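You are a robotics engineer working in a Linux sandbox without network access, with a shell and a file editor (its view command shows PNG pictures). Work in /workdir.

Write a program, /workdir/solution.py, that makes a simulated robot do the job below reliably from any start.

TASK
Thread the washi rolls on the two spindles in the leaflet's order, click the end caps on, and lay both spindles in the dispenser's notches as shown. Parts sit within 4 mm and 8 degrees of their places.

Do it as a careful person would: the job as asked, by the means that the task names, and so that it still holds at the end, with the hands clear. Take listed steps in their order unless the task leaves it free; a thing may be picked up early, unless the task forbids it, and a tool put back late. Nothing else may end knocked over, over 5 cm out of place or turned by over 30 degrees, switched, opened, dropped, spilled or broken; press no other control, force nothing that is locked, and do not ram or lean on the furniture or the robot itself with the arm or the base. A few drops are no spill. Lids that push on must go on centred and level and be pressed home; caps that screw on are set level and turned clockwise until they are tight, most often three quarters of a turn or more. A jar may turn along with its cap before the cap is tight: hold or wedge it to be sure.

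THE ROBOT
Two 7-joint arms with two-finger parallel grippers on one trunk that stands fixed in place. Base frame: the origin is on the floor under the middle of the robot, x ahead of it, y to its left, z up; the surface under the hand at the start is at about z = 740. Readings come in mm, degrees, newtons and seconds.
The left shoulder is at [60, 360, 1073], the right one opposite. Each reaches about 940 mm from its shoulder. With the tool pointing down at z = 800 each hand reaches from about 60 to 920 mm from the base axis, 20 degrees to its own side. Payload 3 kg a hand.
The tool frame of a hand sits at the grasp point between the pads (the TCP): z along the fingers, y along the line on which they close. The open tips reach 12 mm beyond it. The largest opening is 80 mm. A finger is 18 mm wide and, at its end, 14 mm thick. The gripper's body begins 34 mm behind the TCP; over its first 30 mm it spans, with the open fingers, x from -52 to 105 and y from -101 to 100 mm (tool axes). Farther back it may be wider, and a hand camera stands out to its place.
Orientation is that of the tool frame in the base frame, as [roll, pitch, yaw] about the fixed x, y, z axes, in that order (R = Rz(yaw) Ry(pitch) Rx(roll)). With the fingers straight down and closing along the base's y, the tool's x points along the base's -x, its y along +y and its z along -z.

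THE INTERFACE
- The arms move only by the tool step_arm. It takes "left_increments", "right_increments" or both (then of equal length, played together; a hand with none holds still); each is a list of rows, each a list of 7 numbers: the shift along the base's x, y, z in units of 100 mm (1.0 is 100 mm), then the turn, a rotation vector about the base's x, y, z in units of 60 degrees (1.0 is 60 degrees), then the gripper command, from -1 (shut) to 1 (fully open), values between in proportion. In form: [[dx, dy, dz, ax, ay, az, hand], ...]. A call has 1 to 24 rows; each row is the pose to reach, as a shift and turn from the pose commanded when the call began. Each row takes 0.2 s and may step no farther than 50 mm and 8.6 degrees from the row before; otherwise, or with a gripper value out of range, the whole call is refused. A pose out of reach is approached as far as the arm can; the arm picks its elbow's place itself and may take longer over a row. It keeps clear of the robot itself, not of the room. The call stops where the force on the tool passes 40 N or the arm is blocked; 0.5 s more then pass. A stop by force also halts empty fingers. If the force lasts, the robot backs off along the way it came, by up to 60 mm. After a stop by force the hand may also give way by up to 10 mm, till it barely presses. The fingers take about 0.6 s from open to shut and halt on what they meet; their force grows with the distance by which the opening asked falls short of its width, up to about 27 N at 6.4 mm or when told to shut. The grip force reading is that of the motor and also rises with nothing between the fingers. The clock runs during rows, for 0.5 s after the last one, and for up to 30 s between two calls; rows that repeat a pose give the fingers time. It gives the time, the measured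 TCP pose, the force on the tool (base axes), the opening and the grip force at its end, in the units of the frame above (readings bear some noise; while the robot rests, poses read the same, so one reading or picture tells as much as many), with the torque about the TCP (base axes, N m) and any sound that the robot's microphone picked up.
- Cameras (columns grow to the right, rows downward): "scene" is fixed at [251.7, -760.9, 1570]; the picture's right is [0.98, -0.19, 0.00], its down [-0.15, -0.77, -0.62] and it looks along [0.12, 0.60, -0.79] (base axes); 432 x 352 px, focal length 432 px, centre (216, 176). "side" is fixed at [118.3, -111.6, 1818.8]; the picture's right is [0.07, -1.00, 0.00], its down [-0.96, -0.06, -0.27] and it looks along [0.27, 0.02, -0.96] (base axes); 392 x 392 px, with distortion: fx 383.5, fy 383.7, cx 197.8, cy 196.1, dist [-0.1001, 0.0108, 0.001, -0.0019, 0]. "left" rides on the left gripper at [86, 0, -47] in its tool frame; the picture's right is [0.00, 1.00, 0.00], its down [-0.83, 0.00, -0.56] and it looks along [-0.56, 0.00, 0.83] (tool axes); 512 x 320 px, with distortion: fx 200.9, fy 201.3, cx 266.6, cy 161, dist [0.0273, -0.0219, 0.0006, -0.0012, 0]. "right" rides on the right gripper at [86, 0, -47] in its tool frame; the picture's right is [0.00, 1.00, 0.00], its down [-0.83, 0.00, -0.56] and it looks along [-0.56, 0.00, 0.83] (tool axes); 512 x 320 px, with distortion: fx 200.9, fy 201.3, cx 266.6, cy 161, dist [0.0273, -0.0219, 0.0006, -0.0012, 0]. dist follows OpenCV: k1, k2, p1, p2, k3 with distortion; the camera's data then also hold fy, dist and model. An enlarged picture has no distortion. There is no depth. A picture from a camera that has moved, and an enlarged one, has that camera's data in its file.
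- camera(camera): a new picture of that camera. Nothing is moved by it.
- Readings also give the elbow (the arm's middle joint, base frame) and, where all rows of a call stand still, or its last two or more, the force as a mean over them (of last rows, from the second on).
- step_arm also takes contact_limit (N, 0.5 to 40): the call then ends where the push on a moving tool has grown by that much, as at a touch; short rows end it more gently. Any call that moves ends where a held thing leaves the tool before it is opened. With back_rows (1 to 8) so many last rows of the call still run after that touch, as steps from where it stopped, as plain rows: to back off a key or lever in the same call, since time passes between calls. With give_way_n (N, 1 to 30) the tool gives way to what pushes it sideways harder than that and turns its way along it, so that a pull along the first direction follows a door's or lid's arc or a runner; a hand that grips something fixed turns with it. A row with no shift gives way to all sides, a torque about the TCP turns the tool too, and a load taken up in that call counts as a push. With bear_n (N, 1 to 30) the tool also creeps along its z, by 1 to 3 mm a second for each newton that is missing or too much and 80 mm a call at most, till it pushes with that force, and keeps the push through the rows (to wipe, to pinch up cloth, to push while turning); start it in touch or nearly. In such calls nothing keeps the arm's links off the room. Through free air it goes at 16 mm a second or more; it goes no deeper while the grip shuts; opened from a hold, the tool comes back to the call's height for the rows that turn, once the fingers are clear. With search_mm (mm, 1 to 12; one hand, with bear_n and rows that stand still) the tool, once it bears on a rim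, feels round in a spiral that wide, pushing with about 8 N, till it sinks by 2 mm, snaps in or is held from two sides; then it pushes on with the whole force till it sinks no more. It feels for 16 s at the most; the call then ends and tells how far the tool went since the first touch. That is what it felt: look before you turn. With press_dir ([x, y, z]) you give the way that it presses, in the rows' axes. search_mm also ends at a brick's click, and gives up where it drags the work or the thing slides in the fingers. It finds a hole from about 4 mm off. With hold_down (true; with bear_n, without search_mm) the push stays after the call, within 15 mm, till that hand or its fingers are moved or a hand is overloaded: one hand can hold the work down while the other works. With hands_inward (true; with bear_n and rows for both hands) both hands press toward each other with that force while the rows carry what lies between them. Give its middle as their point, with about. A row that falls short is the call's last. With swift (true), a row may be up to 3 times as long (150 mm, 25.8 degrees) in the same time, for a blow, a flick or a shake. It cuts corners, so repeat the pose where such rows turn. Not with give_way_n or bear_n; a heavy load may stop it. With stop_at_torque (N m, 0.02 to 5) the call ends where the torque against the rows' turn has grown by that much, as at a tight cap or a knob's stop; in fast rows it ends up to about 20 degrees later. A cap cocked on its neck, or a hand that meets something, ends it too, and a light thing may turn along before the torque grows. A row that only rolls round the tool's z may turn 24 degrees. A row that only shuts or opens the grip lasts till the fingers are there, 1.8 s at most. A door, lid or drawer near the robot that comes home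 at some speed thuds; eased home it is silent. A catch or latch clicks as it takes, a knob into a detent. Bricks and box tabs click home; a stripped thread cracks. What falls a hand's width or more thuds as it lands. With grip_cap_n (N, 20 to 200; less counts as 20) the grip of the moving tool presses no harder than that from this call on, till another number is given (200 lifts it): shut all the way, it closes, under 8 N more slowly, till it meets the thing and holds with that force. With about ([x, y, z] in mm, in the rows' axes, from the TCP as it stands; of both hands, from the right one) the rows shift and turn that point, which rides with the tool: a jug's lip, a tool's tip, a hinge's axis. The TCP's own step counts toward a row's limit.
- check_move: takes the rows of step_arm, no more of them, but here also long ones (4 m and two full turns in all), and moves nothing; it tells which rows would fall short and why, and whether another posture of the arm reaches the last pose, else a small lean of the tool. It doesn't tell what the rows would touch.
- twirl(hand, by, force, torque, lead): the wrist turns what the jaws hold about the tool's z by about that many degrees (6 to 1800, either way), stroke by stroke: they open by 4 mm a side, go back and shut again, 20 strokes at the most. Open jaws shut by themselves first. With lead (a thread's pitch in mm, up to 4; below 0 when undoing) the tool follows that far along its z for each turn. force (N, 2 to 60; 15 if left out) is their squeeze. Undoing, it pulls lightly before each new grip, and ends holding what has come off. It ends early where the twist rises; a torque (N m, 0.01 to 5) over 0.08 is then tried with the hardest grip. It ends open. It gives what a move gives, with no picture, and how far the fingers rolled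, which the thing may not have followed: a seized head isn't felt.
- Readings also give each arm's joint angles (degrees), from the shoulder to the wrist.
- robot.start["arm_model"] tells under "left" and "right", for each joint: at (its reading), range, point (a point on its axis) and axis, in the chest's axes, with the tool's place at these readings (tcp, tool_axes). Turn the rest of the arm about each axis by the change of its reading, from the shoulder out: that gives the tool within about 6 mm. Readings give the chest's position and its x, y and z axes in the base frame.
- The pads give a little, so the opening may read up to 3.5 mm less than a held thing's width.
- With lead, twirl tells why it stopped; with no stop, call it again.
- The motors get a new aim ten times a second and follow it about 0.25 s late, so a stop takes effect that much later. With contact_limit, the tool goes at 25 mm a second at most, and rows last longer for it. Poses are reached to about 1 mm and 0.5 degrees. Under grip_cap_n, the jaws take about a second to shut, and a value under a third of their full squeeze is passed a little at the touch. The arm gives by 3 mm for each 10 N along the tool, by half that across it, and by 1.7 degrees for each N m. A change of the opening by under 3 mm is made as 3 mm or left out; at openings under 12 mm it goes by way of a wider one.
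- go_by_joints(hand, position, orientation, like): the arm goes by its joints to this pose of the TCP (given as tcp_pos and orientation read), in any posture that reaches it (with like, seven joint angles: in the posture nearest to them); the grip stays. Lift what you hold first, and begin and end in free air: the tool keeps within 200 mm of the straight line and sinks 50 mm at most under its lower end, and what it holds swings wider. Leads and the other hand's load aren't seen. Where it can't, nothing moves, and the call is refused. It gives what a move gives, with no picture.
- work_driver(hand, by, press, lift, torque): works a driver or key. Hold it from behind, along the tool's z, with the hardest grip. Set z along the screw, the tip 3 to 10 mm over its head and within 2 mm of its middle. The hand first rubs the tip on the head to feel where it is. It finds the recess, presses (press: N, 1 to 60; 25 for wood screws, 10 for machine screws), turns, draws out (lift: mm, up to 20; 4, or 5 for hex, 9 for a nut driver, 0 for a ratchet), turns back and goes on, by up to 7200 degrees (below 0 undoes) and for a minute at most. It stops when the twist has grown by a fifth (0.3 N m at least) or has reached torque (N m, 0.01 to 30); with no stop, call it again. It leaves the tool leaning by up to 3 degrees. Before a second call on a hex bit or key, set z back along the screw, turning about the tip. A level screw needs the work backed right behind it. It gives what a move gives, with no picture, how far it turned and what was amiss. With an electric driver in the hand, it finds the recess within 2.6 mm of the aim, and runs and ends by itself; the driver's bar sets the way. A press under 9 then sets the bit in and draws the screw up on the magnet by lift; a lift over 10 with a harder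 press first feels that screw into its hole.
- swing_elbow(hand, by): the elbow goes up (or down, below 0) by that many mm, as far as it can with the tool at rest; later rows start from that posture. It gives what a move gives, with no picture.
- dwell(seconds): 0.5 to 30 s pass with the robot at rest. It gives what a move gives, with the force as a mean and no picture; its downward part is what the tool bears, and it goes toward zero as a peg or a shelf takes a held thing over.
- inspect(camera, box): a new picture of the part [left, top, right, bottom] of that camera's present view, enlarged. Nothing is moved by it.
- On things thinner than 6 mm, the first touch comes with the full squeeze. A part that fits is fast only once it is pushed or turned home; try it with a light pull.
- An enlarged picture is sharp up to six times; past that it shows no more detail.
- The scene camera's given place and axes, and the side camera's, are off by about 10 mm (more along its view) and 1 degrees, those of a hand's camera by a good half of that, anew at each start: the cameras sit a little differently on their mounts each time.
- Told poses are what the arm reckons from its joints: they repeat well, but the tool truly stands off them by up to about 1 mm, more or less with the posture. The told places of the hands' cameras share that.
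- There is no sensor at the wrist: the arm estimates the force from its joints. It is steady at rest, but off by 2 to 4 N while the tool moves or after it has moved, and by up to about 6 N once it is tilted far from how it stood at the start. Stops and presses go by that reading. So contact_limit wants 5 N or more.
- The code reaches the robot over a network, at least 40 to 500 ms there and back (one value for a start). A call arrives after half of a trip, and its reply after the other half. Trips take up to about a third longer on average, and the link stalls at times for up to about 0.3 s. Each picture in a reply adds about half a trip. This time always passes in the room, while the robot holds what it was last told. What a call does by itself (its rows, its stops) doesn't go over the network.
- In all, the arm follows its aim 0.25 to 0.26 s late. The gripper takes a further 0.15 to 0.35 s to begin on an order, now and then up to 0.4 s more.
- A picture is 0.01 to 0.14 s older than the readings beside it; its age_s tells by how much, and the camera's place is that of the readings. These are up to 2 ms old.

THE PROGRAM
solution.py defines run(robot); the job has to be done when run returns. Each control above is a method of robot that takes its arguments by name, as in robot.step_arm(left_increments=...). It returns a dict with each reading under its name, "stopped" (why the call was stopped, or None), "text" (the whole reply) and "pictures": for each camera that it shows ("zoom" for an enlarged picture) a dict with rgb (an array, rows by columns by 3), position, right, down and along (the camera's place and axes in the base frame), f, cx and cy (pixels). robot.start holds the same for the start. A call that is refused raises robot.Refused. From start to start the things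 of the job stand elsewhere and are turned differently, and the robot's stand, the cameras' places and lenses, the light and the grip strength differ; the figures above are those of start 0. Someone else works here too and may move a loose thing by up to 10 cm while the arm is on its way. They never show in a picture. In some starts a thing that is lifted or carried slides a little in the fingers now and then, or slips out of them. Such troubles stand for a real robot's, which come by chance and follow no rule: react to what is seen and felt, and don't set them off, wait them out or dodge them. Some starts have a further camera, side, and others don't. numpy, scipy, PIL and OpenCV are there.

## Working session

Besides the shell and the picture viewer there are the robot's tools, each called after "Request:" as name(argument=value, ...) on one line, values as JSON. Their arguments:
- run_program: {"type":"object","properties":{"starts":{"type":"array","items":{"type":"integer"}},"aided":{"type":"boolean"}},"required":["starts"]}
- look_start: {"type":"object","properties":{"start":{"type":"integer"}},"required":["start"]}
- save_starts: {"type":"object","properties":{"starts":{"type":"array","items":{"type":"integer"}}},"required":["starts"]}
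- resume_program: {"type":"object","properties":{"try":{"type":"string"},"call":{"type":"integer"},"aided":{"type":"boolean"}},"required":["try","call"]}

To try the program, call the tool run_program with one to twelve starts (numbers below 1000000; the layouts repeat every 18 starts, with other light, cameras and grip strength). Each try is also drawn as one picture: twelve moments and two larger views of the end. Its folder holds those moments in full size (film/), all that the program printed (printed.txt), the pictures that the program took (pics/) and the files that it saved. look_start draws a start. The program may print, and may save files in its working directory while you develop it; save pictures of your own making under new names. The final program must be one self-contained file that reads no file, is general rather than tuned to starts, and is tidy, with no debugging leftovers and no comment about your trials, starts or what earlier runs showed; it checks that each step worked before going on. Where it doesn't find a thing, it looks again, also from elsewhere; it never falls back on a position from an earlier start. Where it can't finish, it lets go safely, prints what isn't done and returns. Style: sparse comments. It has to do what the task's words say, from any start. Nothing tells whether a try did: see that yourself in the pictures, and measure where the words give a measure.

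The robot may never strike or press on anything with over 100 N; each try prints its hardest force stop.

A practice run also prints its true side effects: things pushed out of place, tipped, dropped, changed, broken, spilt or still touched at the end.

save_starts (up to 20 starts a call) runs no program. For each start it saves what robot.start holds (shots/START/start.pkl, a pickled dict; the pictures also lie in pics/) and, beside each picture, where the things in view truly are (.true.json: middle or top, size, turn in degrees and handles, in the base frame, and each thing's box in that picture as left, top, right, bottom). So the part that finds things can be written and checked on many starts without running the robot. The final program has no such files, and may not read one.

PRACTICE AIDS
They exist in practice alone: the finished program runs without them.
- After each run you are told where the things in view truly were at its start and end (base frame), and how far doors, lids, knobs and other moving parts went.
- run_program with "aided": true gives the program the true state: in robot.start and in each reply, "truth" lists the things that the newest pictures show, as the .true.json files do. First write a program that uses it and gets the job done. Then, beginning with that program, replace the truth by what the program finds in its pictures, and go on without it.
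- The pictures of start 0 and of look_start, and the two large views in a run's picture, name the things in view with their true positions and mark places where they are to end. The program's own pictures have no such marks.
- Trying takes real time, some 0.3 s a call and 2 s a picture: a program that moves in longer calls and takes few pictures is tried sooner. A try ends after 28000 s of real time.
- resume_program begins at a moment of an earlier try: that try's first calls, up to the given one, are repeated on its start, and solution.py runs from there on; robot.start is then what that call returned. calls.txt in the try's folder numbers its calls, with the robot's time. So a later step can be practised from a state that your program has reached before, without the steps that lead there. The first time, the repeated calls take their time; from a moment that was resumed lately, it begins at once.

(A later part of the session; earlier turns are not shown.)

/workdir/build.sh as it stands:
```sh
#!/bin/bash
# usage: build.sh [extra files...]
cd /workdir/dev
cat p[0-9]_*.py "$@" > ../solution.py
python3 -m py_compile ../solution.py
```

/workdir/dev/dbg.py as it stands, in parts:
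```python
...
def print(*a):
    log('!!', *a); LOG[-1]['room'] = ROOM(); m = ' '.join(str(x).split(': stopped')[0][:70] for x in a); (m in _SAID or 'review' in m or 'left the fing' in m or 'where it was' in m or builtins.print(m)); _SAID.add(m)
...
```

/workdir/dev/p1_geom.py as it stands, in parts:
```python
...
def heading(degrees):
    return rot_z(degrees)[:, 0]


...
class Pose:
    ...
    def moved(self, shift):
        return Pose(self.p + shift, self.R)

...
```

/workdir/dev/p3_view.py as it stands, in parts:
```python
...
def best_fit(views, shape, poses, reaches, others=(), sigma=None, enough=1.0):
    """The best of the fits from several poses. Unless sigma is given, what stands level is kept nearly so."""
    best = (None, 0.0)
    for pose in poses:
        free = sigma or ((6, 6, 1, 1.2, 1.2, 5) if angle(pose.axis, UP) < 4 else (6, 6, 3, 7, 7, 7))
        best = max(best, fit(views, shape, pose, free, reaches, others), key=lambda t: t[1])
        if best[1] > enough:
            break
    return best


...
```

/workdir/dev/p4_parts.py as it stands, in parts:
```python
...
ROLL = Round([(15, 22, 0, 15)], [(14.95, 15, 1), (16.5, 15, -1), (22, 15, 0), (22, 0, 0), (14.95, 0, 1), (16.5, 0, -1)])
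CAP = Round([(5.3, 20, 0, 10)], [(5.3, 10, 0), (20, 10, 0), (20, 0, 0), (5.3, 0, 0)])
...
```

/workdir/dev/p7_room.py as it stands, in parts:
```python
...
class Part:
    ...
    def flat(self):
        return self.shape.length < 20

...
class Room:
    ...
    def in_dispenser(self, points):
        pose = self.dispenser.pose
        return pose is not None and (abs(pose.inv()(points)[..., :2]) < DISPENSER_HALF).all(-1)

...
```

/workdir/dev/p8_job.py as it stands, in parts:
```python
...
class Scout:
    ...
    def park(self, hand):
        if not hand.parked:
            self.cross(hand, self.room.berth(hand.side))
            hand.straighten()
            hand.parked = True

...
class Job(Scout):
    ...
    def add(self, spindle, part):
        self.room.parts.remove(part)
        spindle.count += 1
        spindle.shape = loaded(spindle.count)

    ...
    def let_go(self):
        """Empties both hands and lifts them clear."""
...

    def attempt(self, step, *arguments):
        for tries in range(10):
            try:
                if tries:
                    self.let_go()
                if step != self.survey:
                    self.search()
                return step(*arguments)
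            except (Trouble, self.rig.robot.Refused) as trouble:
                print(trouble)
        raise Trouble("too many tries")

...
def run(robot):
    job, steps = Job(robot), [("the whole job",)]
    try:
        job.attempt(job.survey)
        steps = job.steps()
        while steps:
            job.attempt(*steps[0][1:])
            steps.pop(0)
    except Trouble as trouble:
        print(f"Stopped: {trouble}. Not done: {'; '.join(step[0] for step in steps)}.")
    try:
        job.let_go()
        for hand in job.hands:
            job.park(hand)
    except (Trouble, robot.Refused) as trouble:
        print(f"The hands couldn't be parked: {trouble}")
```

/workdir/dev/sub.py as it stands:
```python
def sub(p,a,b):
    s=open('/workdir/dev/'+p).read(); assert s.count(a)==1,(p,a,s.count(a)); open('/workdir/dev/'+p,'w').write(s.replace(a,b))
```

View /workdir/v/a.png

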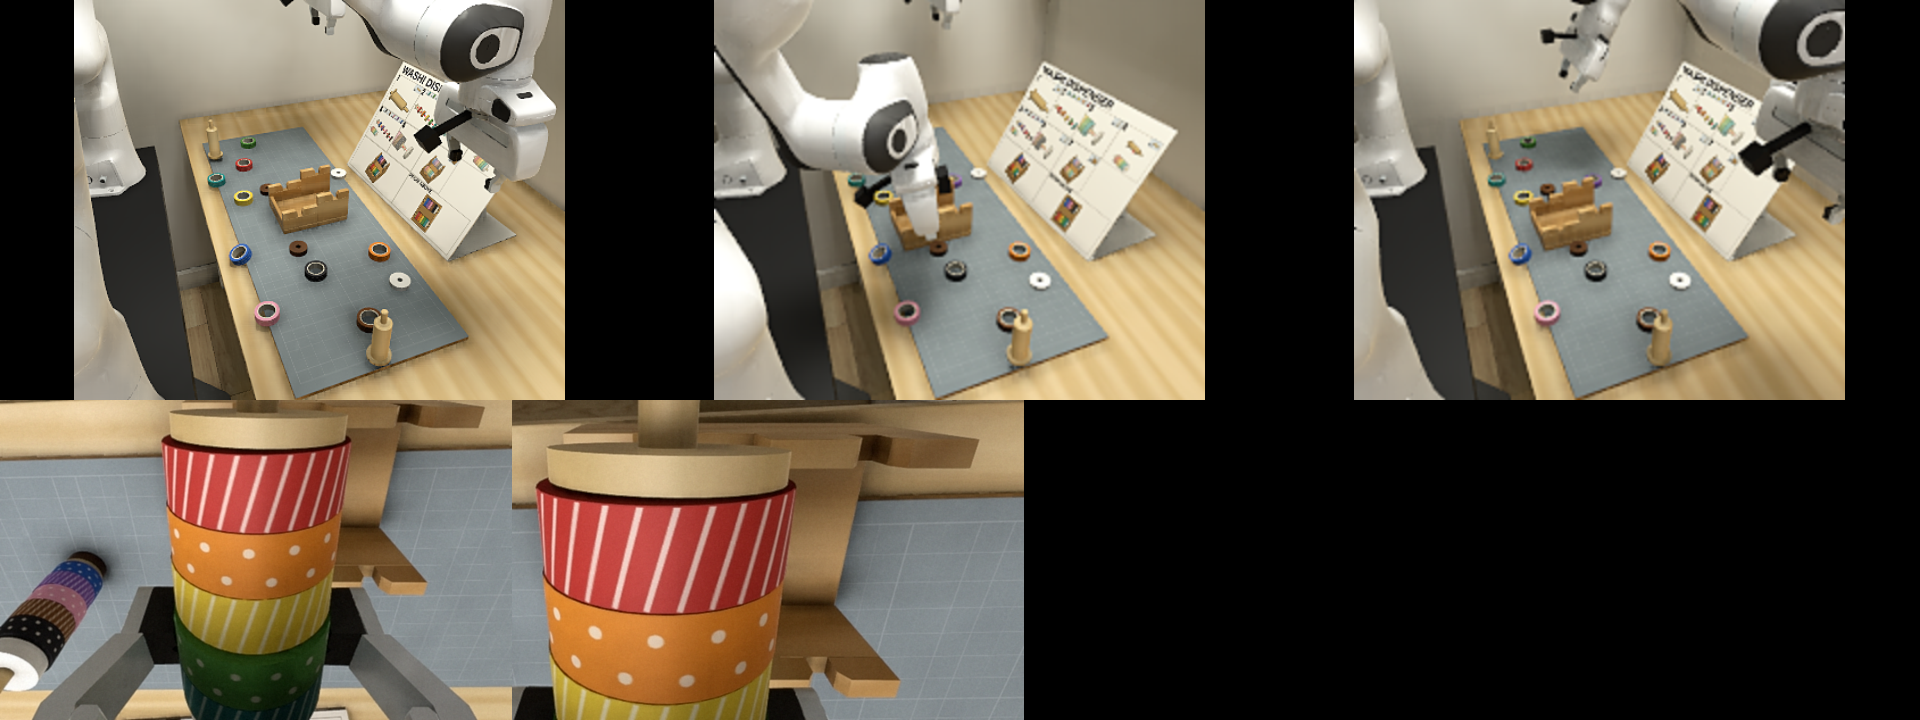

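```bash
cd /workdir/dev && PYTHONPATH=. python3 - <<'E'
from sub import sub
sub('p7_room.py', 'return self.shape.length < 20', 'return self.shape in (ROLL, CAP)')
sub('p3_view.py', '''    best = (None, 0.0)
    for pose in poses:''', '''    best = (poses[0], 0.0)
    for pose in poses:''')
sub('p8_job.py', '''    def attempt(self, step, *arguments):
        for tries''', '''    def attempt(self, step, *arguments):
        """Does a step. Whatever goes wrong, the hands are emptied and the parts found again before it is repeated."""
        for tries''')
sub('p8_job.py', '''            except (Trouble, self.rig.robot.Refused) as trouble:
                print(trouble)''', '''            except Exception as trouble:
                print(trouble)''')
sub('p8_job.py', '''    try:
        job.let_go()
        for hand in job.hands:
            job.park(hand)
    except (Trouble, robot.Refused) as trouble:
        print(f"The hands couldn't be parked: {trouble}")''', '''    try:
        job.let_go()
        for hand in job.hands:
            job.park(hand)
    except Exception as trouble:
        print(f"The hands couldn't be parked: {trouble}")''')
E
grep -n 'best_fit(' p[0-9]_*.py | cut -c1-150; grep -n -E '\.flat|shape\.length|shape\.radius|\.filling' p7_room.py p8_job.py | cut -c1-140; cat torture.py modes.py
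```

```text
p3_view.py:150:def best_fit(views, shape, poses, reaches, others=(), sigma=None, enough=1.0):
p8_job.py:136:            level = best_fit([view], shape, room.rests(point), reaches, others)
p8_job.py:139:            leaning = best_fit([view], shape, propped(level[0].p, view.camera.p), reaches, others, enough=0.75)
p8_job.py:160:            pose, score = best_fit(near, part.shape, poses, reaches, room.others(), enough=0.6)
p8_job.py:194:        pose, score = best_fit(zooms, shape, starts, (10, 6, 4, 2, 1, 0.8), others, (8, 8, 8, 15, 15, 15), 0.7)
p8_job.py:197:            pose, score = best_fit(zooms, shape, [pose], (4, 2, 1, 0.8), others)
p8_job.py:216:                    pose, score = best_fit(zooms, shape, starts, (5, 3, 1.5, 0.8), others, (4, 4, 3, 8, 8, 8), 0.65)
p8_job.py:260:        pose, score = best_fit([view], part.shape, [part.pose], reaches, others) if view else (None, 0)
p8_job.py:270:            shifted = best_fit([view], part.shape, starts, (6, *reaches), others)
p8_job.py:287:        pose, score = best_fit([view], hand.part.shape, starts, (4, 2, 1, 0.8), others, sigma, 0.58)
p7_room.py:156:    return pose * Pose(UP * shape.length, np.diag([1.0, -1.0, -1.0]))
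p7_room.py:168:        if part.flat:
p7_room.py:169:            height, width = part.shape.length / 2, 2 * part.shape.radius
p7_room.py:176:            places = [(height, 0)] if part.flat else [(54.5, 0), (76, 4), (33, 4)]
p7_room.py:223:        hides_base = base and part.flat and angle(seat.inv()(hand.lens.camera.p), UP) < 22
p7_room.py:229:        poses = [pose, flipped(part.shape, pose)] if part.flat and not pose.upright else [pose]
p7_room.py:281:            places = part.pose([shape.middle, *circle(12, 5, 6)] if part.flat else np.outer([54, 30, 80], UP))
p7_room.py:318:            elif not part.flat:
p7_room.py:320:                over = p + UP * part.shape.radius
p7_room.py:323:                poses = [along(p + UP * 0.6 * part.shape.radius, UP + 0.75 * heading(a)) for a in (0, 90, 180, 270)]
p7_room.py:335:                onward = self.move(part, Pose(spot.p) if part.flat else spot, target, base)
p8_job.py:190:        leans = [unit(heading(a) + rise * UP) for rise in (2.2, 0.7, 0) for a in range(0, 360, 60)] if part.flat else []
p8_job.py:193:        starts = [along(middle + axis * (z - shape.length / 2), axis) for z in (0, 7, -7) for middle, axis in lines]
p8_job.py:198:        if score > 0.45 and room.bears(pose(shape.skin)) and covered(zooms, fields, pose(shape.filling)).mean() > -0.2:
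p8_job.py:204:            part.pose = flipped(shape, pose) if part.flat and pose.axis[2] < 0 else pose
p8_job.py:268:            if part.flat and part.pose.upright:
p8_job.py:343:        if hand.part.flat and load[:, 2].min() < self.room.mat.p[2] + 4 and gap(load, tall) < 4:
p8_job.py:367:        if part.flat and angle(spot.axis, UP) > 5:

_rng, _dropped = np.random.default_rng(), {}
_mode = _rng.choice(MODES)
_call2 = Rig.call
def _torture(self, control, **a):
    hand = next((h for h in self.hands if h.part and f'{h.name}_increments' in a), None)
    if hand and 'contact_limit' not in a:
        key = f'{hand.name}_increments'; rows = a[key]; part = hand.part
        tag = (id(part), part.count)
        chance = (.3 if _mode == 'flat' else .04) if part.flat else .3 * (_mode == ('loaded' if part.count else 'bare'))
        transit = abs(rows[-1][0]) + abs(rows[-1][1]) > .3
        if len(rows) > 3 and _dropped.get(tag, 0) < 1 and _rng.random() < chance * (1.4 if transit else .5):
            _dropped[tag] = _dropped.get(tag, 0) + 1
            k = _rng.integers(0, len(rows) - 2)
            if part.count: k = max(k, _rng.integers(0, len(rows) - 2))
            rows = rows[:k] + [r[:6] + [(hand.span + 16) / 40 - 1] for r in rows[k:k + 5]]
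            log('!! DROP', part.name, part.count)
            _call2(self, control, **{key: rows})
            r = _call2(self, control, **{key: [[0] * 6 + [rows[-1][6]]] * 3})
            return dict(r, stopped='the held thing left the tool')
    return _call2(self, control, **a)
Rig.call = _torture
MODES = ['flat', 'bare', 'loaded', 'flat']
```

```bash
cd /workdir/dev && cat > disp.py <<'E'

_rng = np.random.default_rng()
_fetch, _done = Job.fetch, set()
def _f(self, part, target, base):
    hand = _fetch(self, part, target, base)
    room = self.room
    if base is room.dispenser and id(part) not in _done:
        _done.add(id(part))
        shift = _rng.uniform(12, 70) * heading(_rng.uniform(0, 360))
        builtins.print('belief shifted', shift, 'from', base.pose.p)
        for x in room.spindles:
            if x.pose and not x.pose.upright and room.in_dispenser(x.pose(x.shape.middle)):
                x.pose = x.pose.moved(shift)
        base.pose = base.pose.moved(shift)
    return hand
Job.fetch = _f
E
cd /workdir; awk 'length>120' dev/p[0-9]_*.py; ./build.sh dbg.py disp.py && echo ok
```

```text
ok
```

Request:
run_program(starts=[122429,1804,1806,1808,1813,1816])

```text
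start 122429: the program ran to its end; ended at 1286 s after 743 calls; force stops 0; side effects: none; picture: runs/027_start122429/film.png
truly, at the start (base frame, mm): washi tape dispenser middle [358.0, 66.0, 789.0], turned -2.0 degrees; wooden spindle middle [529.0, 392.0, 807.0], turned 80.0 degrees; red washi roll middle [522.0, 13.0, 756.0], turned 127.0 degrees; orange washi roll middle [521.0, -145.0, 756.0], turned 50.0 degrees; yellow washi roll middle [352.0, 225.0, 756.0], turned -81.0 degrees; green washi roll middle [607.0, 55.0, 756.0], turned -165.0 degrees; teal washi roll middle [576.0, 161.0, 756.0], turned 15.0 degrees; wooden spindle middle [431.0, -381.0, 807.0], turned 37.0 degrees; blue washi roll middle [434.0, -307.0, 756.0], turned -91.0 degrees; purple washi roll middle [428.0, 332.0, 756.0], turned 134.0 degrees; pink washi roll middle [349.0, -148.0, 756.0], turned -55.0 degrees; brown washi roll middle [520.0, -385.0, 756.0], turned -23.0 degrees; black washi roll middle [656.0, -307.0, 755.0], turned -158.0 degrees; white end cap middle [649.0, 156.0, 754.0], turned 47.0 degrees; white end cap middle [405.0, -220.0, 754.0], turned 27.0 degrees; washi dispenser leaflet middle [823.0, -52.0, 873.0], turned -86.0 degrees
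truly, at the end (base frame, mm): washi tape dispenser middle [358.0, 66.0, 789.0], turned -3.0 degrees; wooden spindle middle [357.0, 30.0, 794.0], turned -95.0 degrees; red washi roll middle [324.0, 32.0, 792.0], turned -101.0 degrees; orange washi roll middle [339.0, 31.0, 792.0], turned -98.0 degrees; yellow washi roll middle [354.0, 30.0, 792.0], turned 81.0 degrees; green washi roll middle [369.0, 30.0, 793.0], turned 79.0 degrees; teal washi roll middle [384.0, 29.0, 793.0], turned 93.0 degrees; wooden spindle middle [360.0, 109.0, 818.0], turned -102.0 degrees; blue washi roll middle [326.0, 111.0, 816.0], turned 85.0 degrees; purple washi roll middle [341.0, 110.0, 816.0], turned -96.0 degrees; pink washi roll middle [357.0, 109.0, 817.0], turned 87.0 degrees; brown washi roll middle [372.0, 109.0, 817.0], turned 89.0 degrees; black washi roll middle [387.0, 108.0, 817.0], turned -87.0 degrees; white end cap middle [397.0, 28.0, 795.0], turned -97.0 degrees; white end cap middle [400.0, 107.0, 819.0], turned 92.0 degrees; yellow stamped t-shirt middle [590.0, -733.0, 770.0], its own corners (two of the hem, then the upper outer ends) [[555.0, -722.0, 742.0], [564.0, -664.0, 742.0], [546.0, -701.0, 763.0], [624.0, -733.0, 741.0]], the middle of its top edge [623.0, -670.0, 742.0], 21% lying open
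belief shifted [ 12.7 -19.4   0. ] from [358.7  66.2 747.5]
belief shifted [-27.5  47.4   0. ] from [359.2  65.7 747.6]
not found: spindle
wall 1512 cpu 151 pics 287

start 1804: the program ran to its end; ended at 951 s after 653 calls; force stops 0; side effects: none; picture: runs/027_start1804/film.png
truly, at the start (base frame, mm): washi tape dispenser middle [777.0, -67.0, 790.0], turned -180.0 degrees; wooden spindle middle [662.0, 163.0, 807.0], turned 116.0 degrees; red washi roll middle [801.0, 65.0, 756.0], turned 83.0 degrees; orange washi roll middle [547.0, -158.0, 755.0], turned 132.0 degrees; yellow washi roll middle [824.0, 199.0, 756.0], turned 118.0 degrees; green washi roll middle [847.0, 266.0, 756.0], turned 93.0 degrees; teal washi roll middle [780.0, 343.0, 756.0], turned -69.0 degrees; wooden spindle middle [836.0, -182.0, 807.0], turned -176.0 degrees; blue washi roll middle [631.0, -196.0, 756.0], turned 65.0 degrees; purple washi roll middle [566.0, 222.0, 756.0], turned 11.0 degrees; pink washi roll middle [703.0, -382.0, 756.0], turned -56.0 degrees; brown washi roll middle [709.0, -240.0, 756.0], turned 94.0 degrees; black washi roll middle [587.0, -410.0, 756.0], turned -132.0 degrees; white end cap middle [664.0, 349.0, 754.0], turned -28.0 degrees; white end cap middle [857.0, -296.0, 754.0], turned 7.0 degrees; washi dispenser project board middle [705.0, -50.0, 750.0], turned -89.0 degrees
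truly, at the end (base frame, mm): washi tape dispenser middle [777.0, -67.0, 790.0], turned -180.0 degrees; wooden spindle middle [777.0, -30.0, 795.0], turned 90.0 degrees; red washi roll middle [810.0, -30.0, 794.0], turned 90.0 degrees; orange washi roll middle [795.0, -30.0, 794.0], turned 90.0 degrees; yellow washi roll middle [780.0, -30.0, 794.0], turned 90.0 degrees; green washi roll middle [765.0, -30.0, 794.0], turned 90.0 degrees; teal washi roll middle [750.0, -30.0, 794.0], turned -90.0 degrees; wooden spindle middle [777.0, -110.0, 819.0], turned -90.0 degrees; blue washi roll middle [811.0, -110.0, 818.0], turned 90.0 degrees; purple washi roll middle [795.0, -110.0, 818.0], turned 90.0 degrees; pink washi roll middle [780.0, -110.0, 818.0], turned 90.0 degrees; brown washi roll middle [764.0, -110.0, 818.0], turned 90.0 degrees; black washi roll middle [749.0, -110.0, 818.0], turned -90.0 degrees; white end cap middle [736.0, -30.0, 795.0], turned -90.0 degrees; white end cap middle [736.0, -110.0, 819.0], turned 90.0 degrees; yellow stamped t-shirt middle [790.0, -733.0, 770.0], its own corners (two of the hem, then the upper outer ends) [[755.0, -722.0, 742.0], [764.0, -663.0, 742.0], [746.0, -701.0, 763.0], [824.0, -733.0, 741.0]], the middle of its top edge [823.0, -670.0, 742.0], 21% lying open
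belief shifted [  2.5 -38.2   0. ] from [778.2 -67.6 748.4]
the spindle is badly held
belief shifted [  2.2 -20.    0. ] from [777.9 -66.4 748.6]
wall 1331 cpu 77 pics 245

start 1806: the program ran to its end; ended at 1234 s after 783 calls; force stops 0; side effects: none; picture: runs/027_start1806/film.png
truly, at the start (base frame, mm): washi tape dispenser middle [520.0, 70.0, 790.0], turned -90.0 degrees; wooden spindle middle [358.0, 220.0, 807.0], turned 115.0 degrees; red washi roll middle [470.0, 460.0, 756.0], turned 118.0 degrees; orange washi roll middle [441.0, -327.0, 756.0], turned 76.0 degrees; yellow washi roll middle [345.0, 48.0, 756.0], turned 163.0 degrees; green washi roll middle [625.0, 181.0, 756.0], turned -128.0 degrees; teal washi roll middle [380.0, 139.0, 756.0], turned 102.0 degrees; wooden spindle middle [367.0, -191.0, 807.0], turned 20.0 degrees; blue washi roll middle [646.0, 0.0, 756.0], turned 20.0 degrees; purple washi roll middle [395.0, 348.0, 756.0], turned -133.0 degrees; pink washi roll middle [627.0, -253.0, 756.0], turned -134.0 degrees; brown washi roll middle [600.0, -150.0, 756.0], turned 53.0 degrees; black washi roll middle [577.0, -38.0, 756.0], turned -17.0 degrees; white end cap middle [500.0, 336.0, 754.0], turned -89.0 degrees; white end cap middle [558.0, -249.0, 754.0], turned 83.0 degrees; washi dispenser project board middle [503.0, 70.0, 750.0], turned -90.0 degrees
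truly, at the end (base frame, mm): washi tape dispenser middle [520.0, 70.0, 790.0], turned -90.0 degrees; wooden spindle middle [483.0, 70.0, 795.0], turned 180.0 degrees; red washi roll middle [483.0, 104.0, 794.0], turned 179.0 degrees; orange washi roll middle [483.0, 88.0, 794.0], turned 179.0 degrees; yellow washi roll middle [483.0, 73.0, 794.0], turned 180.0 degrees; green washi roll middle [483.0, 58.0, 794.0], turned 180.0 degrees; teal washi roll middle [483.0, 43.0, 794.0], turned 180.0 degrees; wooden spindle middle [562.0, 70.0, 819.0], turned 180.0 degrees; blue washi roll middle [562.0, 104.0, 818.0], turned 180.0 degrees; purple washi roll middle [562.0, 89.0, 818.0], turned 180.0 degrees; pink washi roll middle [562.0, 73.0, 818.0], turned 0.0 degrees; brown washi roll middle [562.0, 58.0, 818.0], turned -180.0 degrees; black washi roll middle [562.0, 43.0, 818.0], turned 180.0 degrees; white end cap middle [483.0, 30.0, 795.0], turned 11.0 degrees; white end cap middle [562.0, 30.0, 819.0], turned 180.0 degrees; yellow stamped t-shirt middle [589.0, -633.0, 770.0], its own corners (two of the hem, then the upper outer ends) [[554.0, -622.0, 742.0], [564.0, -564.0, 742.0], [545.0, -601.0, 763.0], [624.0, -633.0, 741.0]], the middle of its top edge [622.0, -570.0, 742.0], 21% lying open
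belief shifted [42.5  6.9  0. ] from [520.7  68.9 748.7]
belief shifted [41.8  8.7  0. ] from [520.4  69.3 749.1]
not found: spindle
wall 1534 cpu 157 pics 299

start 1808: the program ran to its end; ended at 1420 s after 739 calls; force stops 0; side effects: none; picture: runs/027_start1808/film.png
truly, at the start (base frame, mm): washi tape dispenser middle [470.0, 29.0, 790.0], turned -89.0 degrees; wooden spindle middle [316.0, 342.0, 807.0], turned -161.0 degrees; red washi roll middle [379.0, 275.0, 756.0], turned -69.0 degrees; orange washi roll middle [562.0, -155.0, 756.0], turned -130.0 degrees; yellow washi roll middle [343.0, 126.0, 756.0], turned -130.0 degrees; green washi roll middle [417.0, 390.0, 756.0], turned 67.0 degrees; teal washi roll middle [297.0, 226.0, 756.0], turned 51.0 degrees; wooden spindle middle [448.0, -376.0, 807.0], turned 131.0 degrees; blue washi roll middle [294.0, -63.0, 755.0], turned 154.0 degrees; purple washi roll middle [524.0, 139.0, 756.0], turned -34.0 degrees; pink washi roll middle [304.0, -230.0, 756.0], turned 14.0 degrees; brown washi roll middle [466.0, -305.0, 756.0], turned -65.0 degrees; black washi roll middle [421.0, -162.0, 756.0], turned -54.0 degrees; white end cap middle [598.0, 150.0, 754.0], turned -27.0 degrees; white end cap middle [562.0, -241.0, 754.0], turned 26.0 degrees; washi dispenser leaflet middle [761.0, 2.0, 873.0], turned -84.0 degrees
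truly, at the end (base frame, mm): washi tape dispenser middle [471.0, 29.0, 790.0], turned -89.0 degrees; wooden spindle middle [433.0, 26.0, 795.0], turned -179.0 degrees; red washi roll middle [433.0, 60.0, 794.0], turned 1.0 degrees; orange washi roll middle [433.0, 45.0, 794.0], turned 1.0 degrees; yellow washi roll middle [433.0, 28.0, 794.0], turned -179.0 degrees; green washi roll middle [433.0, 13.0, 794.0], turned 1.0 degrees; teal washi roll middle [434.0, -2.0, 794.0], turned 1.0 degrees; wooden spindle middle [513.0, 29.0, 819.0], turned -179.0 degrees; blue washi roll middle [513.0, 63.0, 818.0], turned 1.0 degrees; purple washi roll middle [513.0, 48.0, 818.0], turned 1.0 degrees; pink washi roll middle [513.0, 33.0, 818.0], turned -179.0 degrees; brown washi roll middle [513.0, 16.0, 818.0], turned 1.0 degrees; black washi roll middle [513.0, 1.0, 818.0], turned -179.0 degrees; white end cap middle [434.0, -14.0, 795.0], turned 1.0 degrees; white end cap middle [514.0, -11.0, 819.0], turned -179.0 degrees; yellow stamped t-shirt middle [539.0, -683.0, 770.0], its own corners (two of the hem, then the upper outer ends) [[504.0, -672.0, 742.0], [514.0, -614.0, 742.0], [495.0, -651.0, 763.0], [574.0, -683.0, 741.0]], the middle of its top edge [572.0, -620.0, 742.0], 21% lying open
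belief shifted [-5.5 66.7  0. ] from [468.9  29.8 748.2]
belief shifted [-18.3 -52.4   0. ] from [469.3  29.2 748.9]
the left hand met something on its way down
wall 1636 cpu 168 pics 283

start 1813: the program ran to its end; ended at 4537 s after 1854 calls; force stops 0; side effects: none; picture: runs/027_start1813/film.png
truly, at the start (base frame, mm): washi tape dispenser middle [534.0, -126.0, 790.0], turned 107.0 degrees; wooden spindle middle [352.0, -30.0, 807.0], turned -110.0 degrees; red washi roll middle [343.0, 44.0, 756.0], turned 38.0 degrees; orange washi roll middle [386.0, -466.0, 756.0], turned -147.0 degrees; yellow washi roll middle [432.0, 56.0, 756.0], turned -140.0 degrees; green washi roll middle [388.0, 283.0, 756.0], turned -59.0 degrees; teal washi roll middle [528.0, 38.0, 756.0], turned 12.0 degrees; wooden spindle middle [314.0, -210.0, 807.0], turned 38.0 degrees; blue washi roll middle [445.0, -334.0, 756.0], turned 155.0 degrees; purple washi roll middle [505.0, 165.0, 756.0], turned -34.0 degrees; pink washi roll middle [492.0, -258.0, 756.0], turned 112.0 degrees; brown washi roll middle [498.0, -492.0, 756.0], turned 0.0 degrees; black washi roll middle [290.0, -281.0, 755.0], turned 172.0 degrees; white end cap middle [609.0, 241.0, 754.0], turned 151.0 degrees; white end cap middle [537.0, -377.0, 754.0], turned -114.0 degrees; washi dispenser project board middle [451.0, -93.0, 750.0], turned -90.0 degrees
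truly, at the end (base frame, mm): washi tape dispenser middle [535.0, -132.0, 790.0], turned 104.0 degrees; wooden spindle middle [571.0, -125.0, 795.0], turned -166.0 degrees; red washi roll middle [579.0, -156.0, 794.0], turned -166.0 degrees; orange washi roll middle [575.0, -142.0, 794.0], turned -166.0 degrees; yellow washi roll middle [572.0, -127.0, 794.0], turned -166.0 degrees; green washi roll middle [568.0, -112.0, 794.0], turned -166.0 degrees; teal washi roll middle [565.0, -98.0, 794.0], turned -166.0 degrees; wooden spindle middle [493.0, -142.0, 819.0], turned 14.0 degrees; blue washi roll middle [501.0, -173.0, 818.0], turned -166.0 degrees; purple washi roll middle [497.0, -158.0, 818.0], turned -166.0 degrees; pink washi roll middle [494.0, -144.0, 818.0], turned -166.0 degrees; brown washi roll middle [490.0, -129.0, 818.0], turned 14.0 degrees; black washi roll middle [487.0, -114.0, 818.0], turned -166.0 degrees; white end cap middle [561.0, -85.0, 795.0], turned 14.0 degrees; white end cap middle [484.0, -102.0, 819.0], turned -166.0 degrees; yellow stamped t-shirt middle [540.0, -783.0, 770.0], its own corners (two of the hem, then the upper outer ends) [[505.0, -772.0, 742.0], [514.0, -714.0, 742.0], [496.0, -751.0, 763.0], [574.0, -783.0, 741.0]], the middle of its top edge [573.0, -720.0, 742.0], 21% lying open
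belief shifted [ 7.1 64.2  0. ] from [ 533.9 -127.9  748.8]
belief shifted [-42.3 -41.7   0. ] from [ 534.  -126.4  749.3]
the spindle is out of reach
not found: spindle, dispenser
Stopped: too many tries. Not done: checking the front spindle.
wall 4887 cpu 1600 pics 723

start 1816: the program ran to its end; ended at 1429 s after 754 calls; force stops 0; side effects: none; picture: runs/027_start1816/film.png
truly, at the start (base frame, mm): washi tape dispenser middle [575.0, -130.0, 790.0], turned 15.0 degrees; wooden spindle middle [352.0, -40.0, 807.0], turned 17.0 degrees; red washi roll middle [530.0, 96.0, 756.0], turned 120.0 degrees; orange washi roll middle [468.0, -347.0, 756.0], turned -111.0 degrees; yellow washi roll middle [531.0, 345.0, 756.0], turned -105.0 degrees; green washi roll middle [631.0, 78.0, 756.0], turned 53.0 degrees; teal washi roll middle [379.0, 29.0, 756.0], turned 66.0 degrees; wooden spindle middle [501.0, -264.0, 807.0], turned -126.0 degrees; blue washi roll middle [622.0, -424.0, 756.0], turned 39.0 degrees; purple washi roll middle [405.0, 226.0, 756.0], turned 67.0 degrees; pink washi roll middle [353.0, -326.0, 755.0], turned -22.0 degrees; brown washi roll middle [614.0, -350.0, 756.0], turned 96.0 degrees; black washi roll middle [404.0, -202.0, 756.0], turned 95.0 degrees; white end cap middle [541.0, 165.0, 754.0], turned -107.0 degrees; white end cap middle [456.0, -425.0, 754.0], turned -47.0 degrees; washi dispenser leaflet middle [823.0, -172.0, 873.0], turned -85.0 degrees
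truly, at the end (base frame, mm): washi tape dispenser middle [575.0, -130.0, 790.0], turned 15.0 degrees; wooden spindle middle [585.0, -166.0, 795.0], turned -75.0 degrees; red washi roll middle [552.0, -175.0, 794.0], turned 105.0 degrees; orange washi roll middle [567.0, -171.0, 794.0], turned 105.0 degrees; yellow washi roll middle [581.0, -167.0, 794.0], turned 105.0 degrees; green washi roll middle [597.0, -163.0, 794.0], turned -75.0 degrees; teal washi roll middle [612.0, -159.0, 794.0], turned 105.0 degrees; wooden spindle middle [564.0, -88.0, 819.0], turned 105.0 degrees; blue washi roll middle [531.0, -97.0, 818.0], turned -75.0 degrees; purple washi roll middle [546.0, -93.0, 818.0], turned -75.0 degrees; pink washi roll middle [561.0, -89.0, 818.0], turned 105.0 degrees; brown washi roll middle [576.0, -85.0, 818.0], turned -74.0 degrees; black washi roll middle [591.0, -81.0, 818.0], turned 105.0 degrees; white end cap middle [624.0, -156.0, 795.0], turned 105.0 degrees; white end cap middle [603.0, -77.0, 819.0], turned -75.0 degrees; yellow stamped t-shirt middle [590.0, -783.0, 770.0], its own corners (two of the hem, then the upper outer ends) [[555.0, -772.0, 742.0], [564.0, -714.0, 742.0], [546.0, -751.0, 763.0], [624.0, -783.0, 741.0]], the middle of its top edge [623.0, -720.0, 742.0], 21% lying open
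belief shifted [-23.7  16.1   0. ] from [ 574.3 -129.5  748. ]
the spindle is badly held
belief shifted [37.4 43.6  0. ] from [ 574.4 -130.5  749.5]
not found: spindle
wall 1654 cpu 183 pics 300
```

```bash
cd /workdir; for s in 122429 1804 1806 1808 1813 1816; do echo "== $s"; grep -n '!!' runs/027_start$s/log.txt | cut -c1-130 | head -22; done
```

```text
== 122429
487:!! the black roll left the fingers
647:!! the dispenser isn't where it was
742:!! the dispenser isn't where it was
756:!! review lost spindle [271.2  79.5 791.8] pic216
1283:!! not found: spindle
== 1804
638:!! the spindle is badly held
698:!! the dispenser isn't where it was
812:!! the dispenser isn't where it was
828:!! review lost spindle [838.2 -49.6 794.2] pic216
== 1806
462:!! the brown roll left the fingers
509:!! the black roll left the fingers
721:!! the dispenser isn't where it was
902:!! the dispenser isn't where it was
944:!! review lost spindle [526.2 137.2 795.7] pic224
1489:!! not found: spindle
== 1808
445:!! the pink roll left the fingers
647:!! the dispenser isn't where it was
735:!! the dispenser isn't where it was
756:!! review lost spindle [413.9  34.7 794.7] pic215
1282:!! the left hand met something on its way down: stopped in row 10 (left hand): the force on the tool changed by as much as wa
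== 1813
703:!! the dispenser isn't where it was
835:!! the dispenser isn't where it was
849:!! review lost spindle [ 544.5 -213.1  794.7] pic226
1125:!! the spindle is out of reach
1340:!! review lost dispenser [ 532.3 -127.   749.5] pic289
1681:!! not found: spindle, dispenser
2307:!! not found: spindle, dispenser
2925:!! not found: spindle, dispenser
3534:!! not found: spindle, dispenser
4142:!! not found: spindle, dispenser
4750:!! not found: spindle, dispenser
5358:!! not found: spindle, dispenser
5966:!! not found: spindle, dispenser
6576:!! not found: spindle, dispenser
6577:!! Stopped: too many tries. Not done: checking the front spindle.
== 1816
468:!! the blue roll isn't where it was
736:!! the spindle is badly held
766:!! the dispenser isn't where it was
878:!! the spindle isn't where it was
929:!! the dispenser isn't where it was
943:!! review lost spindle [ 565.2 -138.1  795.9] pic228
1470:!! not found: spindle
```

```bash
cd /workdir; cat dev/env.py; cat dev/sub.py
```

```text
import sys; sys.path.insert(0,'/workdir/dev')
from tools import *
for _f in sorted(glob.glob('/workdir/dev/p[0-9]_*.py')): exec(compile(open(_f).read(),_f,'exec'))
np.set_printoptions(precision=2,suppress=True,linewidth=170)
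def shot(i): return pickle.load(open(f'/workdir/shots/{i}/start.pkl','rb'))
def truth(i):
    T={}
    for f in glob.glob(f'/workdir/shots/{i}/pics/*.true.json'):
        for t in json.load(open(f))['things']: T[(t['name'],tuple(t['centre']))]=t
    return list(T.values())
def rundir(run): return sorted(glob.glob(f'/workdir/runs/{run}*'))[0]
class Log:
    """pictures of a run as Views"""
    def __init__(s,run):
        s.dir=rundir(run); s.meta=pickle.load(open(s.dir+'/views.pkl','rb'))
        s.files=[f for f in sorted(glob.glob(s.dir+'/pics/*.png'),key=lambda f:int(os.path.basename(f).split('_')[0])) if not os.path.basename(f).startswith('000')]
    def pic(s,k):
        f=s.files[k] if isinstance(k,int) else f'{s.dir}/pics/000_{k}.png'
        c=json.load(open(f[:-4]+'.json')); c['rgb']=np.array(Image.open(f).convert('RGB')); return c
    def view(s,k,mount=None):
        m=s.meta[k]; g=gripper_boxes(m['width'])
        return View(s.pic(k),mount or [Pose(*m['mount'])],Pose(*m['pose'])(finger_corners(m['width'])))
    def tagged(s,tag,hand=None): return [k for k,m in enumerate(s.meta) if m['tag']==tag and (hand is None or m['hand']==hand)]

def shape_of(n): return loaded(int(n[1])) if n[0]=='L' and n[1].isdigit() else globals()[n]
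def show(run,ks,n=3,s=1,last=1):
    L=Log(run); ims=[]
    for k in ks:
        fits=L.meta[k]['fits']; fits=sorted(fits,key=lambda f:-f[3])[:last] if last else []
        im=draw(L.view(k),[(shape_of(f[0]),Pose(f[1],f[2])) for f in fits],s)
        cv2.putText(im,f"{k} {L.meta[k]['tag']} "+' '.join(f'{f[0]}:{f[3]:.2f}' for f in fits),(4,14),0,.5,(255,255,0),1); ims.append(im)
    sheet(ims,n)

def job_of(run,k=-1):
    """a Job with the room as logged"""
    L=Log(run); room=[m['room'] for m in L.meta if 'room' in m][k]
    class R: pass
    r=R(); r.start=shot(int(L.dir.split('start')[-1])%18); job=Job(r); job.room.mat=Pose(*room['mat'])
    if 'leaf' in room: job.room.leaflet=Pose(*room['leaf'][:2]); job.room.leaflet_half=room['leaf'][2]
    pool=list(job.room.parts); job.room.parts=[]
    for name,sh,pose,last in room['parts']:
        p=next(x for x in pool if x.name==name); pool.remove(p); job.room.parts.append(p)
        p.shape=shape_of(sh); p.count=int(sh[1]) if sh[0]=='L' else 0; p.pose=pose and Pose(*pose); p.last=last
    return job

def plot_room(room,sc=0.9,extra=()):
    im=np.full((int(460*sc),int(1000*sc),3),60,np.uint8); inv=room.mat.inv()
    px=lambda P:(np.c_[500-inv(P)[:,1],230-inv(P)[:,0]]*sc).astype(np.int32)
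    cv2.fillConvexPoly(im,px(room.mat(MAT_CORNERS)),(100,120,140))
    for p in sorted(room.parts,key=lambda p:p.pose.p[2] if p.pose else 0):
        if p.pose:
            c=tuple(int(255*v) for v in TAPES[p.name.split()[0]]) if p.shape is ROLL else (240,240,240) if p.shape is CAP else (90,50,20) if p.shape is SOCKET else (220,180,120)
            for piece in p.shape.pieces:
                h=cv2.convexHull(px(p.pose(piece))); cv2.fillConvexPoly(im,h,c); cv2.polylines(im,[h],True,(0,0,0))
    for P in extra:
        for q in px(P): cv2.circle(im,tuple(q),0,(255,0,255))
    return im
def sub(p,a,b):
    s=open('/workdir/dev/'+p).read(); assert s.count(a)==1,(p,a,s.count(a)); open('/workdir/dev/'+p,'w').write(s.replace(a,b))
```

```bash
cd /workdir; f=runs/027_start1813/log.txt; sed -n 826,1420p $f | grep -v -E 'fit (recover|identify)|tape identify' | cut -c1-150 | awk '!/^   #/ || /stopped|heard/' | head -130
```

```text
      fit measure_load pic222 L6 [ 466.2 -237.1  904.6] ax[-16.3  54.9   0.3] d[ 0.  -1.   0.2] s=0.76
      fit measure pic223 DISPENSER [ 491.6 -167.3  749.3] ax[-0.2 -0.3 57.3] d[-0.1  0.8  0.1] s=0.11
      fit measure pic223 DISPENSER [ 499.1 -167.3  749.3] ax[-0.5 -0.1 57.3] d[0.4 0.8 0.1] s=0.09
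      fit measure pic223 DISPENSER [ 492.1 -161.6  749.2] ax[-0.  -0.3 57.3] d[ 0.4 -0.5 -0. ] s=0.13
      fit measure pic223 DISPENSER [ 486.  -168.3  749.2] ax[-0.  -0.5 57.3] d[ 1.4 -0.2 -0. ] s=0.08
      fit measure pic223 DISPENSER [ 492.  -176.   749.2] ax[-0.2 -0.4 57.3] d[ 0.4 -0.9 -0. ] s=0.09
!! the dispenser isn't where it was
> set_down right
      fit measure_load pic224 L6 [ 393.3 -374.3  905. ] ax[57.3  0.3 -0.3] d[ 1.1 -0.8  0.2] s=0.76
   #563 r t776 [447.1, -373.6, 773.5] [180, -10, 180] Fz2.3 w43.5 J[-8, 17, 5, 150, -5, 22, 1] stopped in row 8 (right hand): TOUCH 
> release right
      fit review pic225 L6 [ 544.3 -213.2  794.7] ax[-16.9  54.8   0.2] d[-0.2 -0.1  0. ] s=0.03
      fit review pic226 L6 [ 543.5 -214.6  794.6] ax[-16.8  54.8   0.3] d[-1.  -1.5 -0.1] s=0.04
!! review lost spindle [ 544.5 -213.1  794.7] pic226
      fit find_wood pic228 DISPENSER [ 513.6 -123.2  749.1] ax[-0.4 -0.4 57.3] d[ 1.6 -2.4  0.1] s=0.22
      fit find_wood pic228 DISPENSER [ 513.1 -121.1  749.2] ax[-0.4  0.2 57.3] d[ 1.2 -0.3  0.2] s=0.19
      fit find_wood pic228 DISPENSER [ 534.  -126.5  749.2] ax[-0.2 -0.1 57.3] d[1.1 6.  0.2] s=0.73
      fallen L6 views3 mid[ 562.2 -100.7  798.8] ax[ 21.2   7.3 -52.7] merit 0.93
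      fallen L6 views4 mid[563.  -98.9 797.9] ax[-13.9 -20.5  51.7] merit 0.90
      fallen L6 views5 mid[564.5 -98.3 796.1] ax[ 14.7  23.3 -50.3] merit 0.90
      fallen L6 views6 mid[561.8 -97.9 797.7] ax[ 16.7  17.1 -52.1] merit 0.87
      fallen L6 views7 mid[561.6 -98.5 799.9] ax[ 16.2  17.7 -52. ] merit 0.74
      fallen L6 views8 mid[ 566.4 -104.4  799.2] ax[ 14.2  13.5 -53.8] merit 0.71
      fallen L6 views9 mid[ 565.9 -105.8  798.2] ax[ 16.5  15.7 -52.6] merit 0.71
      fallen L6 views10 mid[ 564.3 -105.7  797.7] ax[ 17.2  16.7 -52. ] merit 0.63
> lay spindle
  < move spindle cost 1.6 right side 180 pitch 10 cpu0.1
> take spindle
      fit measure pic253 L6 [ 392.  -374.3  770. ] ax[57.3 -0.5  0.3] d[-0.1 -0.2 -0.9] s=0.70
      fit measure pic254 L6 [ 392.2 -374.2  770. ] ax[57.3 -0.6  0.3] d[0.2 0.1 0. ] s=0.72
      fit measure_load pic255 L6 [ 508.5 -195.2  905.8] ax[-15.9  55.   -0.4] d[-0.6 -0.3  1.1] s=0.82
      fit measure pic256 DISPENSER [ 533.8 -126.5  749.1] ax[-0.  -0.1 57.3] d[-0.3  0.1 -0.1] s=0.82
      fit measure_load pic257 L6 [ 509.  -195.1  855.8] ax[-16.5  54.9  -0.1] d[-0.2 -0.3  0.2] s=0.76
      fit measure pic258 DISPENSER [ 533.9 -126.2  749.4] ax[-0.1 -0.1 57.3] d[0.1 0.2 0.2] s=0.80
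      fit measure_load pic259 L6 [ 510.1 -195.2  819.7] ax[-16.3  54.9  -2. ] d[ 0.  -0.9  1.3] s=0.78
> release right
      fit measure pic260 DISPENSER [ 532.3 -127.   749.5] ax[-0.  -0.1 57.3] d[-1.6 -0.8  0.1] s=0.81
      fit confirm pic261 L6 [ 507.3 -195.4  818.6] ax[-16.3  54.9   0.2] d[-0.4 -0.3 -0.5] s=0.78
> lay spindle
  < move spindle cost inf cpu1.6
> shift spindle dispenser
  < relay spindle none cpu7.6
  < move spindle cost inf cpu1.5
> make_room spindle
  < move spindle cost 6.1 right side 105 pitch 1 cpu0.4
      fit measure pic262 L6 [ 585.5 -176.2  795.2] ax[-13.4  55.4  -6.2] d[-1.2 -1.7 -2.1] s=0.47
      fit measure pic262 L6 [ 591.5 -175.1  795. ] ax[-13.   55.4  -6.8] d[-2.2 -0.6 -2.3] s=0.40
      fit measure pic262 L6 [ 584.8 -165.8  793.9] ax[-14.9  55.   -6. ] d[-1.8  1.7 -3.5] s=0.30
      fit measure pic262 L6 [ 579.6 -175.9  796.7] ax[-13.3  55.2  -7.9] d[-0.1 -1.4 -0.7] s=0.22
      fit measure pic262 L6 [ 585.1 -176.9  799. ] ax[-14.4  54.6  -9.5] d[-1.5  4.6  1.6] s=0.38
!! the spindle is out of reach
      fit review pic264 DISPENSER [ 533.  -127.1  749.4] ax[-0.4 -0.7 57.3] d[ 0.7 -0.1 -0.1] s=0.36
      fallen L6 views3 mid[ 564.9 -102.   795.5] ax[  5.4  29.4 -48.9] merit 0.93
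      fit review pic268 DISPENSER [ 532.2 -126.1  749.4] ax[-0.4 -0.7 57.3] d[-0.1  0.9 -0. ] s=0.32
      fallen L6 views4 mid[ 568.3 -106.1  797. ] ax[  9.7  23.7 -51.3] merit 0.92
      fallen L6 views5 mid[ 566.6 -108.1  798.2] ax[-13.6 -19.7  52.1] merit 0.74
      fallen L6 views6 mid[ 566.4 -108.2  798. ] ax[ 15.4  18.5 -52. ] merit 0.73
      fallen L6 views7 mid[ 567.4 -107.3  794.8] ax[ 19.6  22.6 -48.9] merit 0.73
      fallen L6 views8 mid[ 565.5 -108.5  796.9] ax[ 15.5  20.3 -51.3] merit 0.71
      fallen L6 views9 mid[ 566.8 -106.8  796.1] ax[ 19.7  19.  -50.3] merit 0.70
      fit review pic288 L6 [ 507.6 -194.6  818.5] ax[-16.1  55.    0.2] d[ 0.4  0.7 -0.1] s=0.36
      fit review pic288 DISPENSER [ 532.6 -126.3  749.4] ax[-0.4 -0.6 57.3] d[ 0.3  0.8 -0. ] s=0.28
      fit review pic289 DISPENSER [ 531.2 -128.3  750.4] ax[ 0.1  0.3 57.3] d[-1.  -1.2  0.9] s=0.25
!! review lost dispenser [ 532.3 -127.   749.5] pic289
      fit find_wood pic289 DISPENSER [ 630.  -190.4  749.2] ax[-0.5 -0.5 57.3] d[ 1.4 -0.1  0.2] s=0.18
      fit find_wood pic289 DISPENSER [ 629.8 -189.4  749. ] ax[-0.5  0.3 57.3] d[ 1.2  0.9 -0. ] s=0.17
      fit find_wood pic289 DISPENSER [ 652.7 -199.2  749. ] ax[-0.2  0.7 57.3] d[ 1.7 -0.2 -0.1] s=0.19
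      fit find_wood pic289 DISPENSER [ 618.4 -213.   748.8] ax[ 0.3  0.3 57.3] d[-1.6 -0.3 -0.3] s=0.19
      fit find_wood pic289 DISPENSER [ 642.2 -170.1  748.9] ax[-0.4 -0.3 57.3] d[ 4.9 -2.2 -0.2] s=0.15
      fit find_wood pic289 DISPENSER [ 606.8 -184.   748.9] ax[ 0.1  0.2 57.3] d[ 0.6 -2.4 -0.1] s=0.14
      fit find_wood pic289 DISPENSER [ 606.1 -183.3  748.9] ax[-0.3 -0.4 57.3] d[-0.1 -1.7 -0.1] s=0.14
      fit find_wood pic289 DISPENSER [ 639.2 -167.5  749.1] ax[-0.2 -0.2 57.3] d[1.8 0.3 0.1] s=0.13
      fit find_wood pic289 DISPENSER [ 620.4 -213.2  749. ] ax[-0.1  0.8 57.3] d[ 0.4 -0.5 -0. ] s=0.20
      fit find_wood pic289 DISPENSER [ 653.4 -198.6  749.1] ax[-0.1  0.2 57.3] d[2.4 0.3 0.1] s=0.18
      fallen L6 views10 mid[ 553.9 -136.6  802.2] ax[-19.  -15.5  51.8] merit 0.84
      fit find_wood pic292 DISPENSER [ 630.  -190.4  749.2] ax[-0.5 -0.5 57.3] d[ 1.4 -0.1  0.2] s=0.18
      fit find_wood pic292 DISPENSER [ 629.8 -189.4  749. ] ax[-0.5  0.3 57.3] d[ 1.2  0.9 -0. ] s=0.17
      fit find_wood pic292 DISPENSER [ 652.7 -199.2  749. ] ax[-0.2  0.7 57.3] d[ 1.7 -0.2 -0.1] s=0.19
      fit find_wood pic292 DISPENSER [ 618.4 -213.   748.8] ax[ 0.3  0.3 57.3] d[-1.6 -0.3 -0.3] s=0.19
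      fit find_wood pic292 DISPENSER [ 642.2 -170.1  748.9] ax[-0.4 -0.3 57.3] d[ 4.9 -2.2 -0.2] s=0.15
      fit find_wood pic292 DISPENSER [ 606.8 -184.   748.9] ax[ 0.1  0.2 57.3] d[ 0.6 -2.4 -0.1] s=0.14
      fit find_wood pic292 DISPENSER [ 606.1 -183.3  748.9] ax[-0.3 -0.4 57.3] d[-0.1 -1.7 -0.1] s=0.14
      fit find_wood pic292 DISPENSER [ 639.2 -167.5  749.1] ax[-0.2 -0.2 57.3] d[1.8 0.3 0.1] s=0.13
      fit find_wood pic292 DISPENSER [ 620.4 -213.2  749. ] ax[-0.1  0.8 57.3] d[ 0.4 -0.5 -0. ] s=0.20
      fit find_wood pic292 DISPENSER [ 653.4 -198.6  749.1] ax[-0.1  0.2 57.3] d[2.4 0.3 0.1] s=0.18
      fallen L6 views11 mid[ 557.9 -138.1  795.5] ax[-23.2 -18.6  49. ] merit 0.79
      fit find_wood pic295 DISPENSER [ 628.7 -186.2  749.3] ax[-0.4 -0.2 57.3] d[0.  1.  0.3] s=0.17
      fit find_wood pic295 DISPENSER [ 629.6 -185.8  749.1] ax[-0.  -0.5 57.3] d[1.  1.5 0.1] s=0.18
      fit find_wood pic295 DISPENSER [ 652.  -197.6  749.2] ax[-0.1  0.3 57.3] d[ 1.  -1.6  0.2] s=0.18
      fit find_wood pic295 DISPENSER [ 617.6 -210.7  749. ] ax[ 0.3 -0.2 57.3] d[-2.4 -1.  -0. ] s=0.19
      fit find_wood pic295 DISPENSER [ 640.7 -164.1  748.9] ax[-0.4 -0.3 57.3] d[ 3.3  0.8 -0.1] s=0.11
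      fit find_wood pic295 DISPENSER [ 604.6 -177.5  749.1] ax[ 0.2  0.  57.3] d[-1.6  1.1  0. ] s=0.13
```

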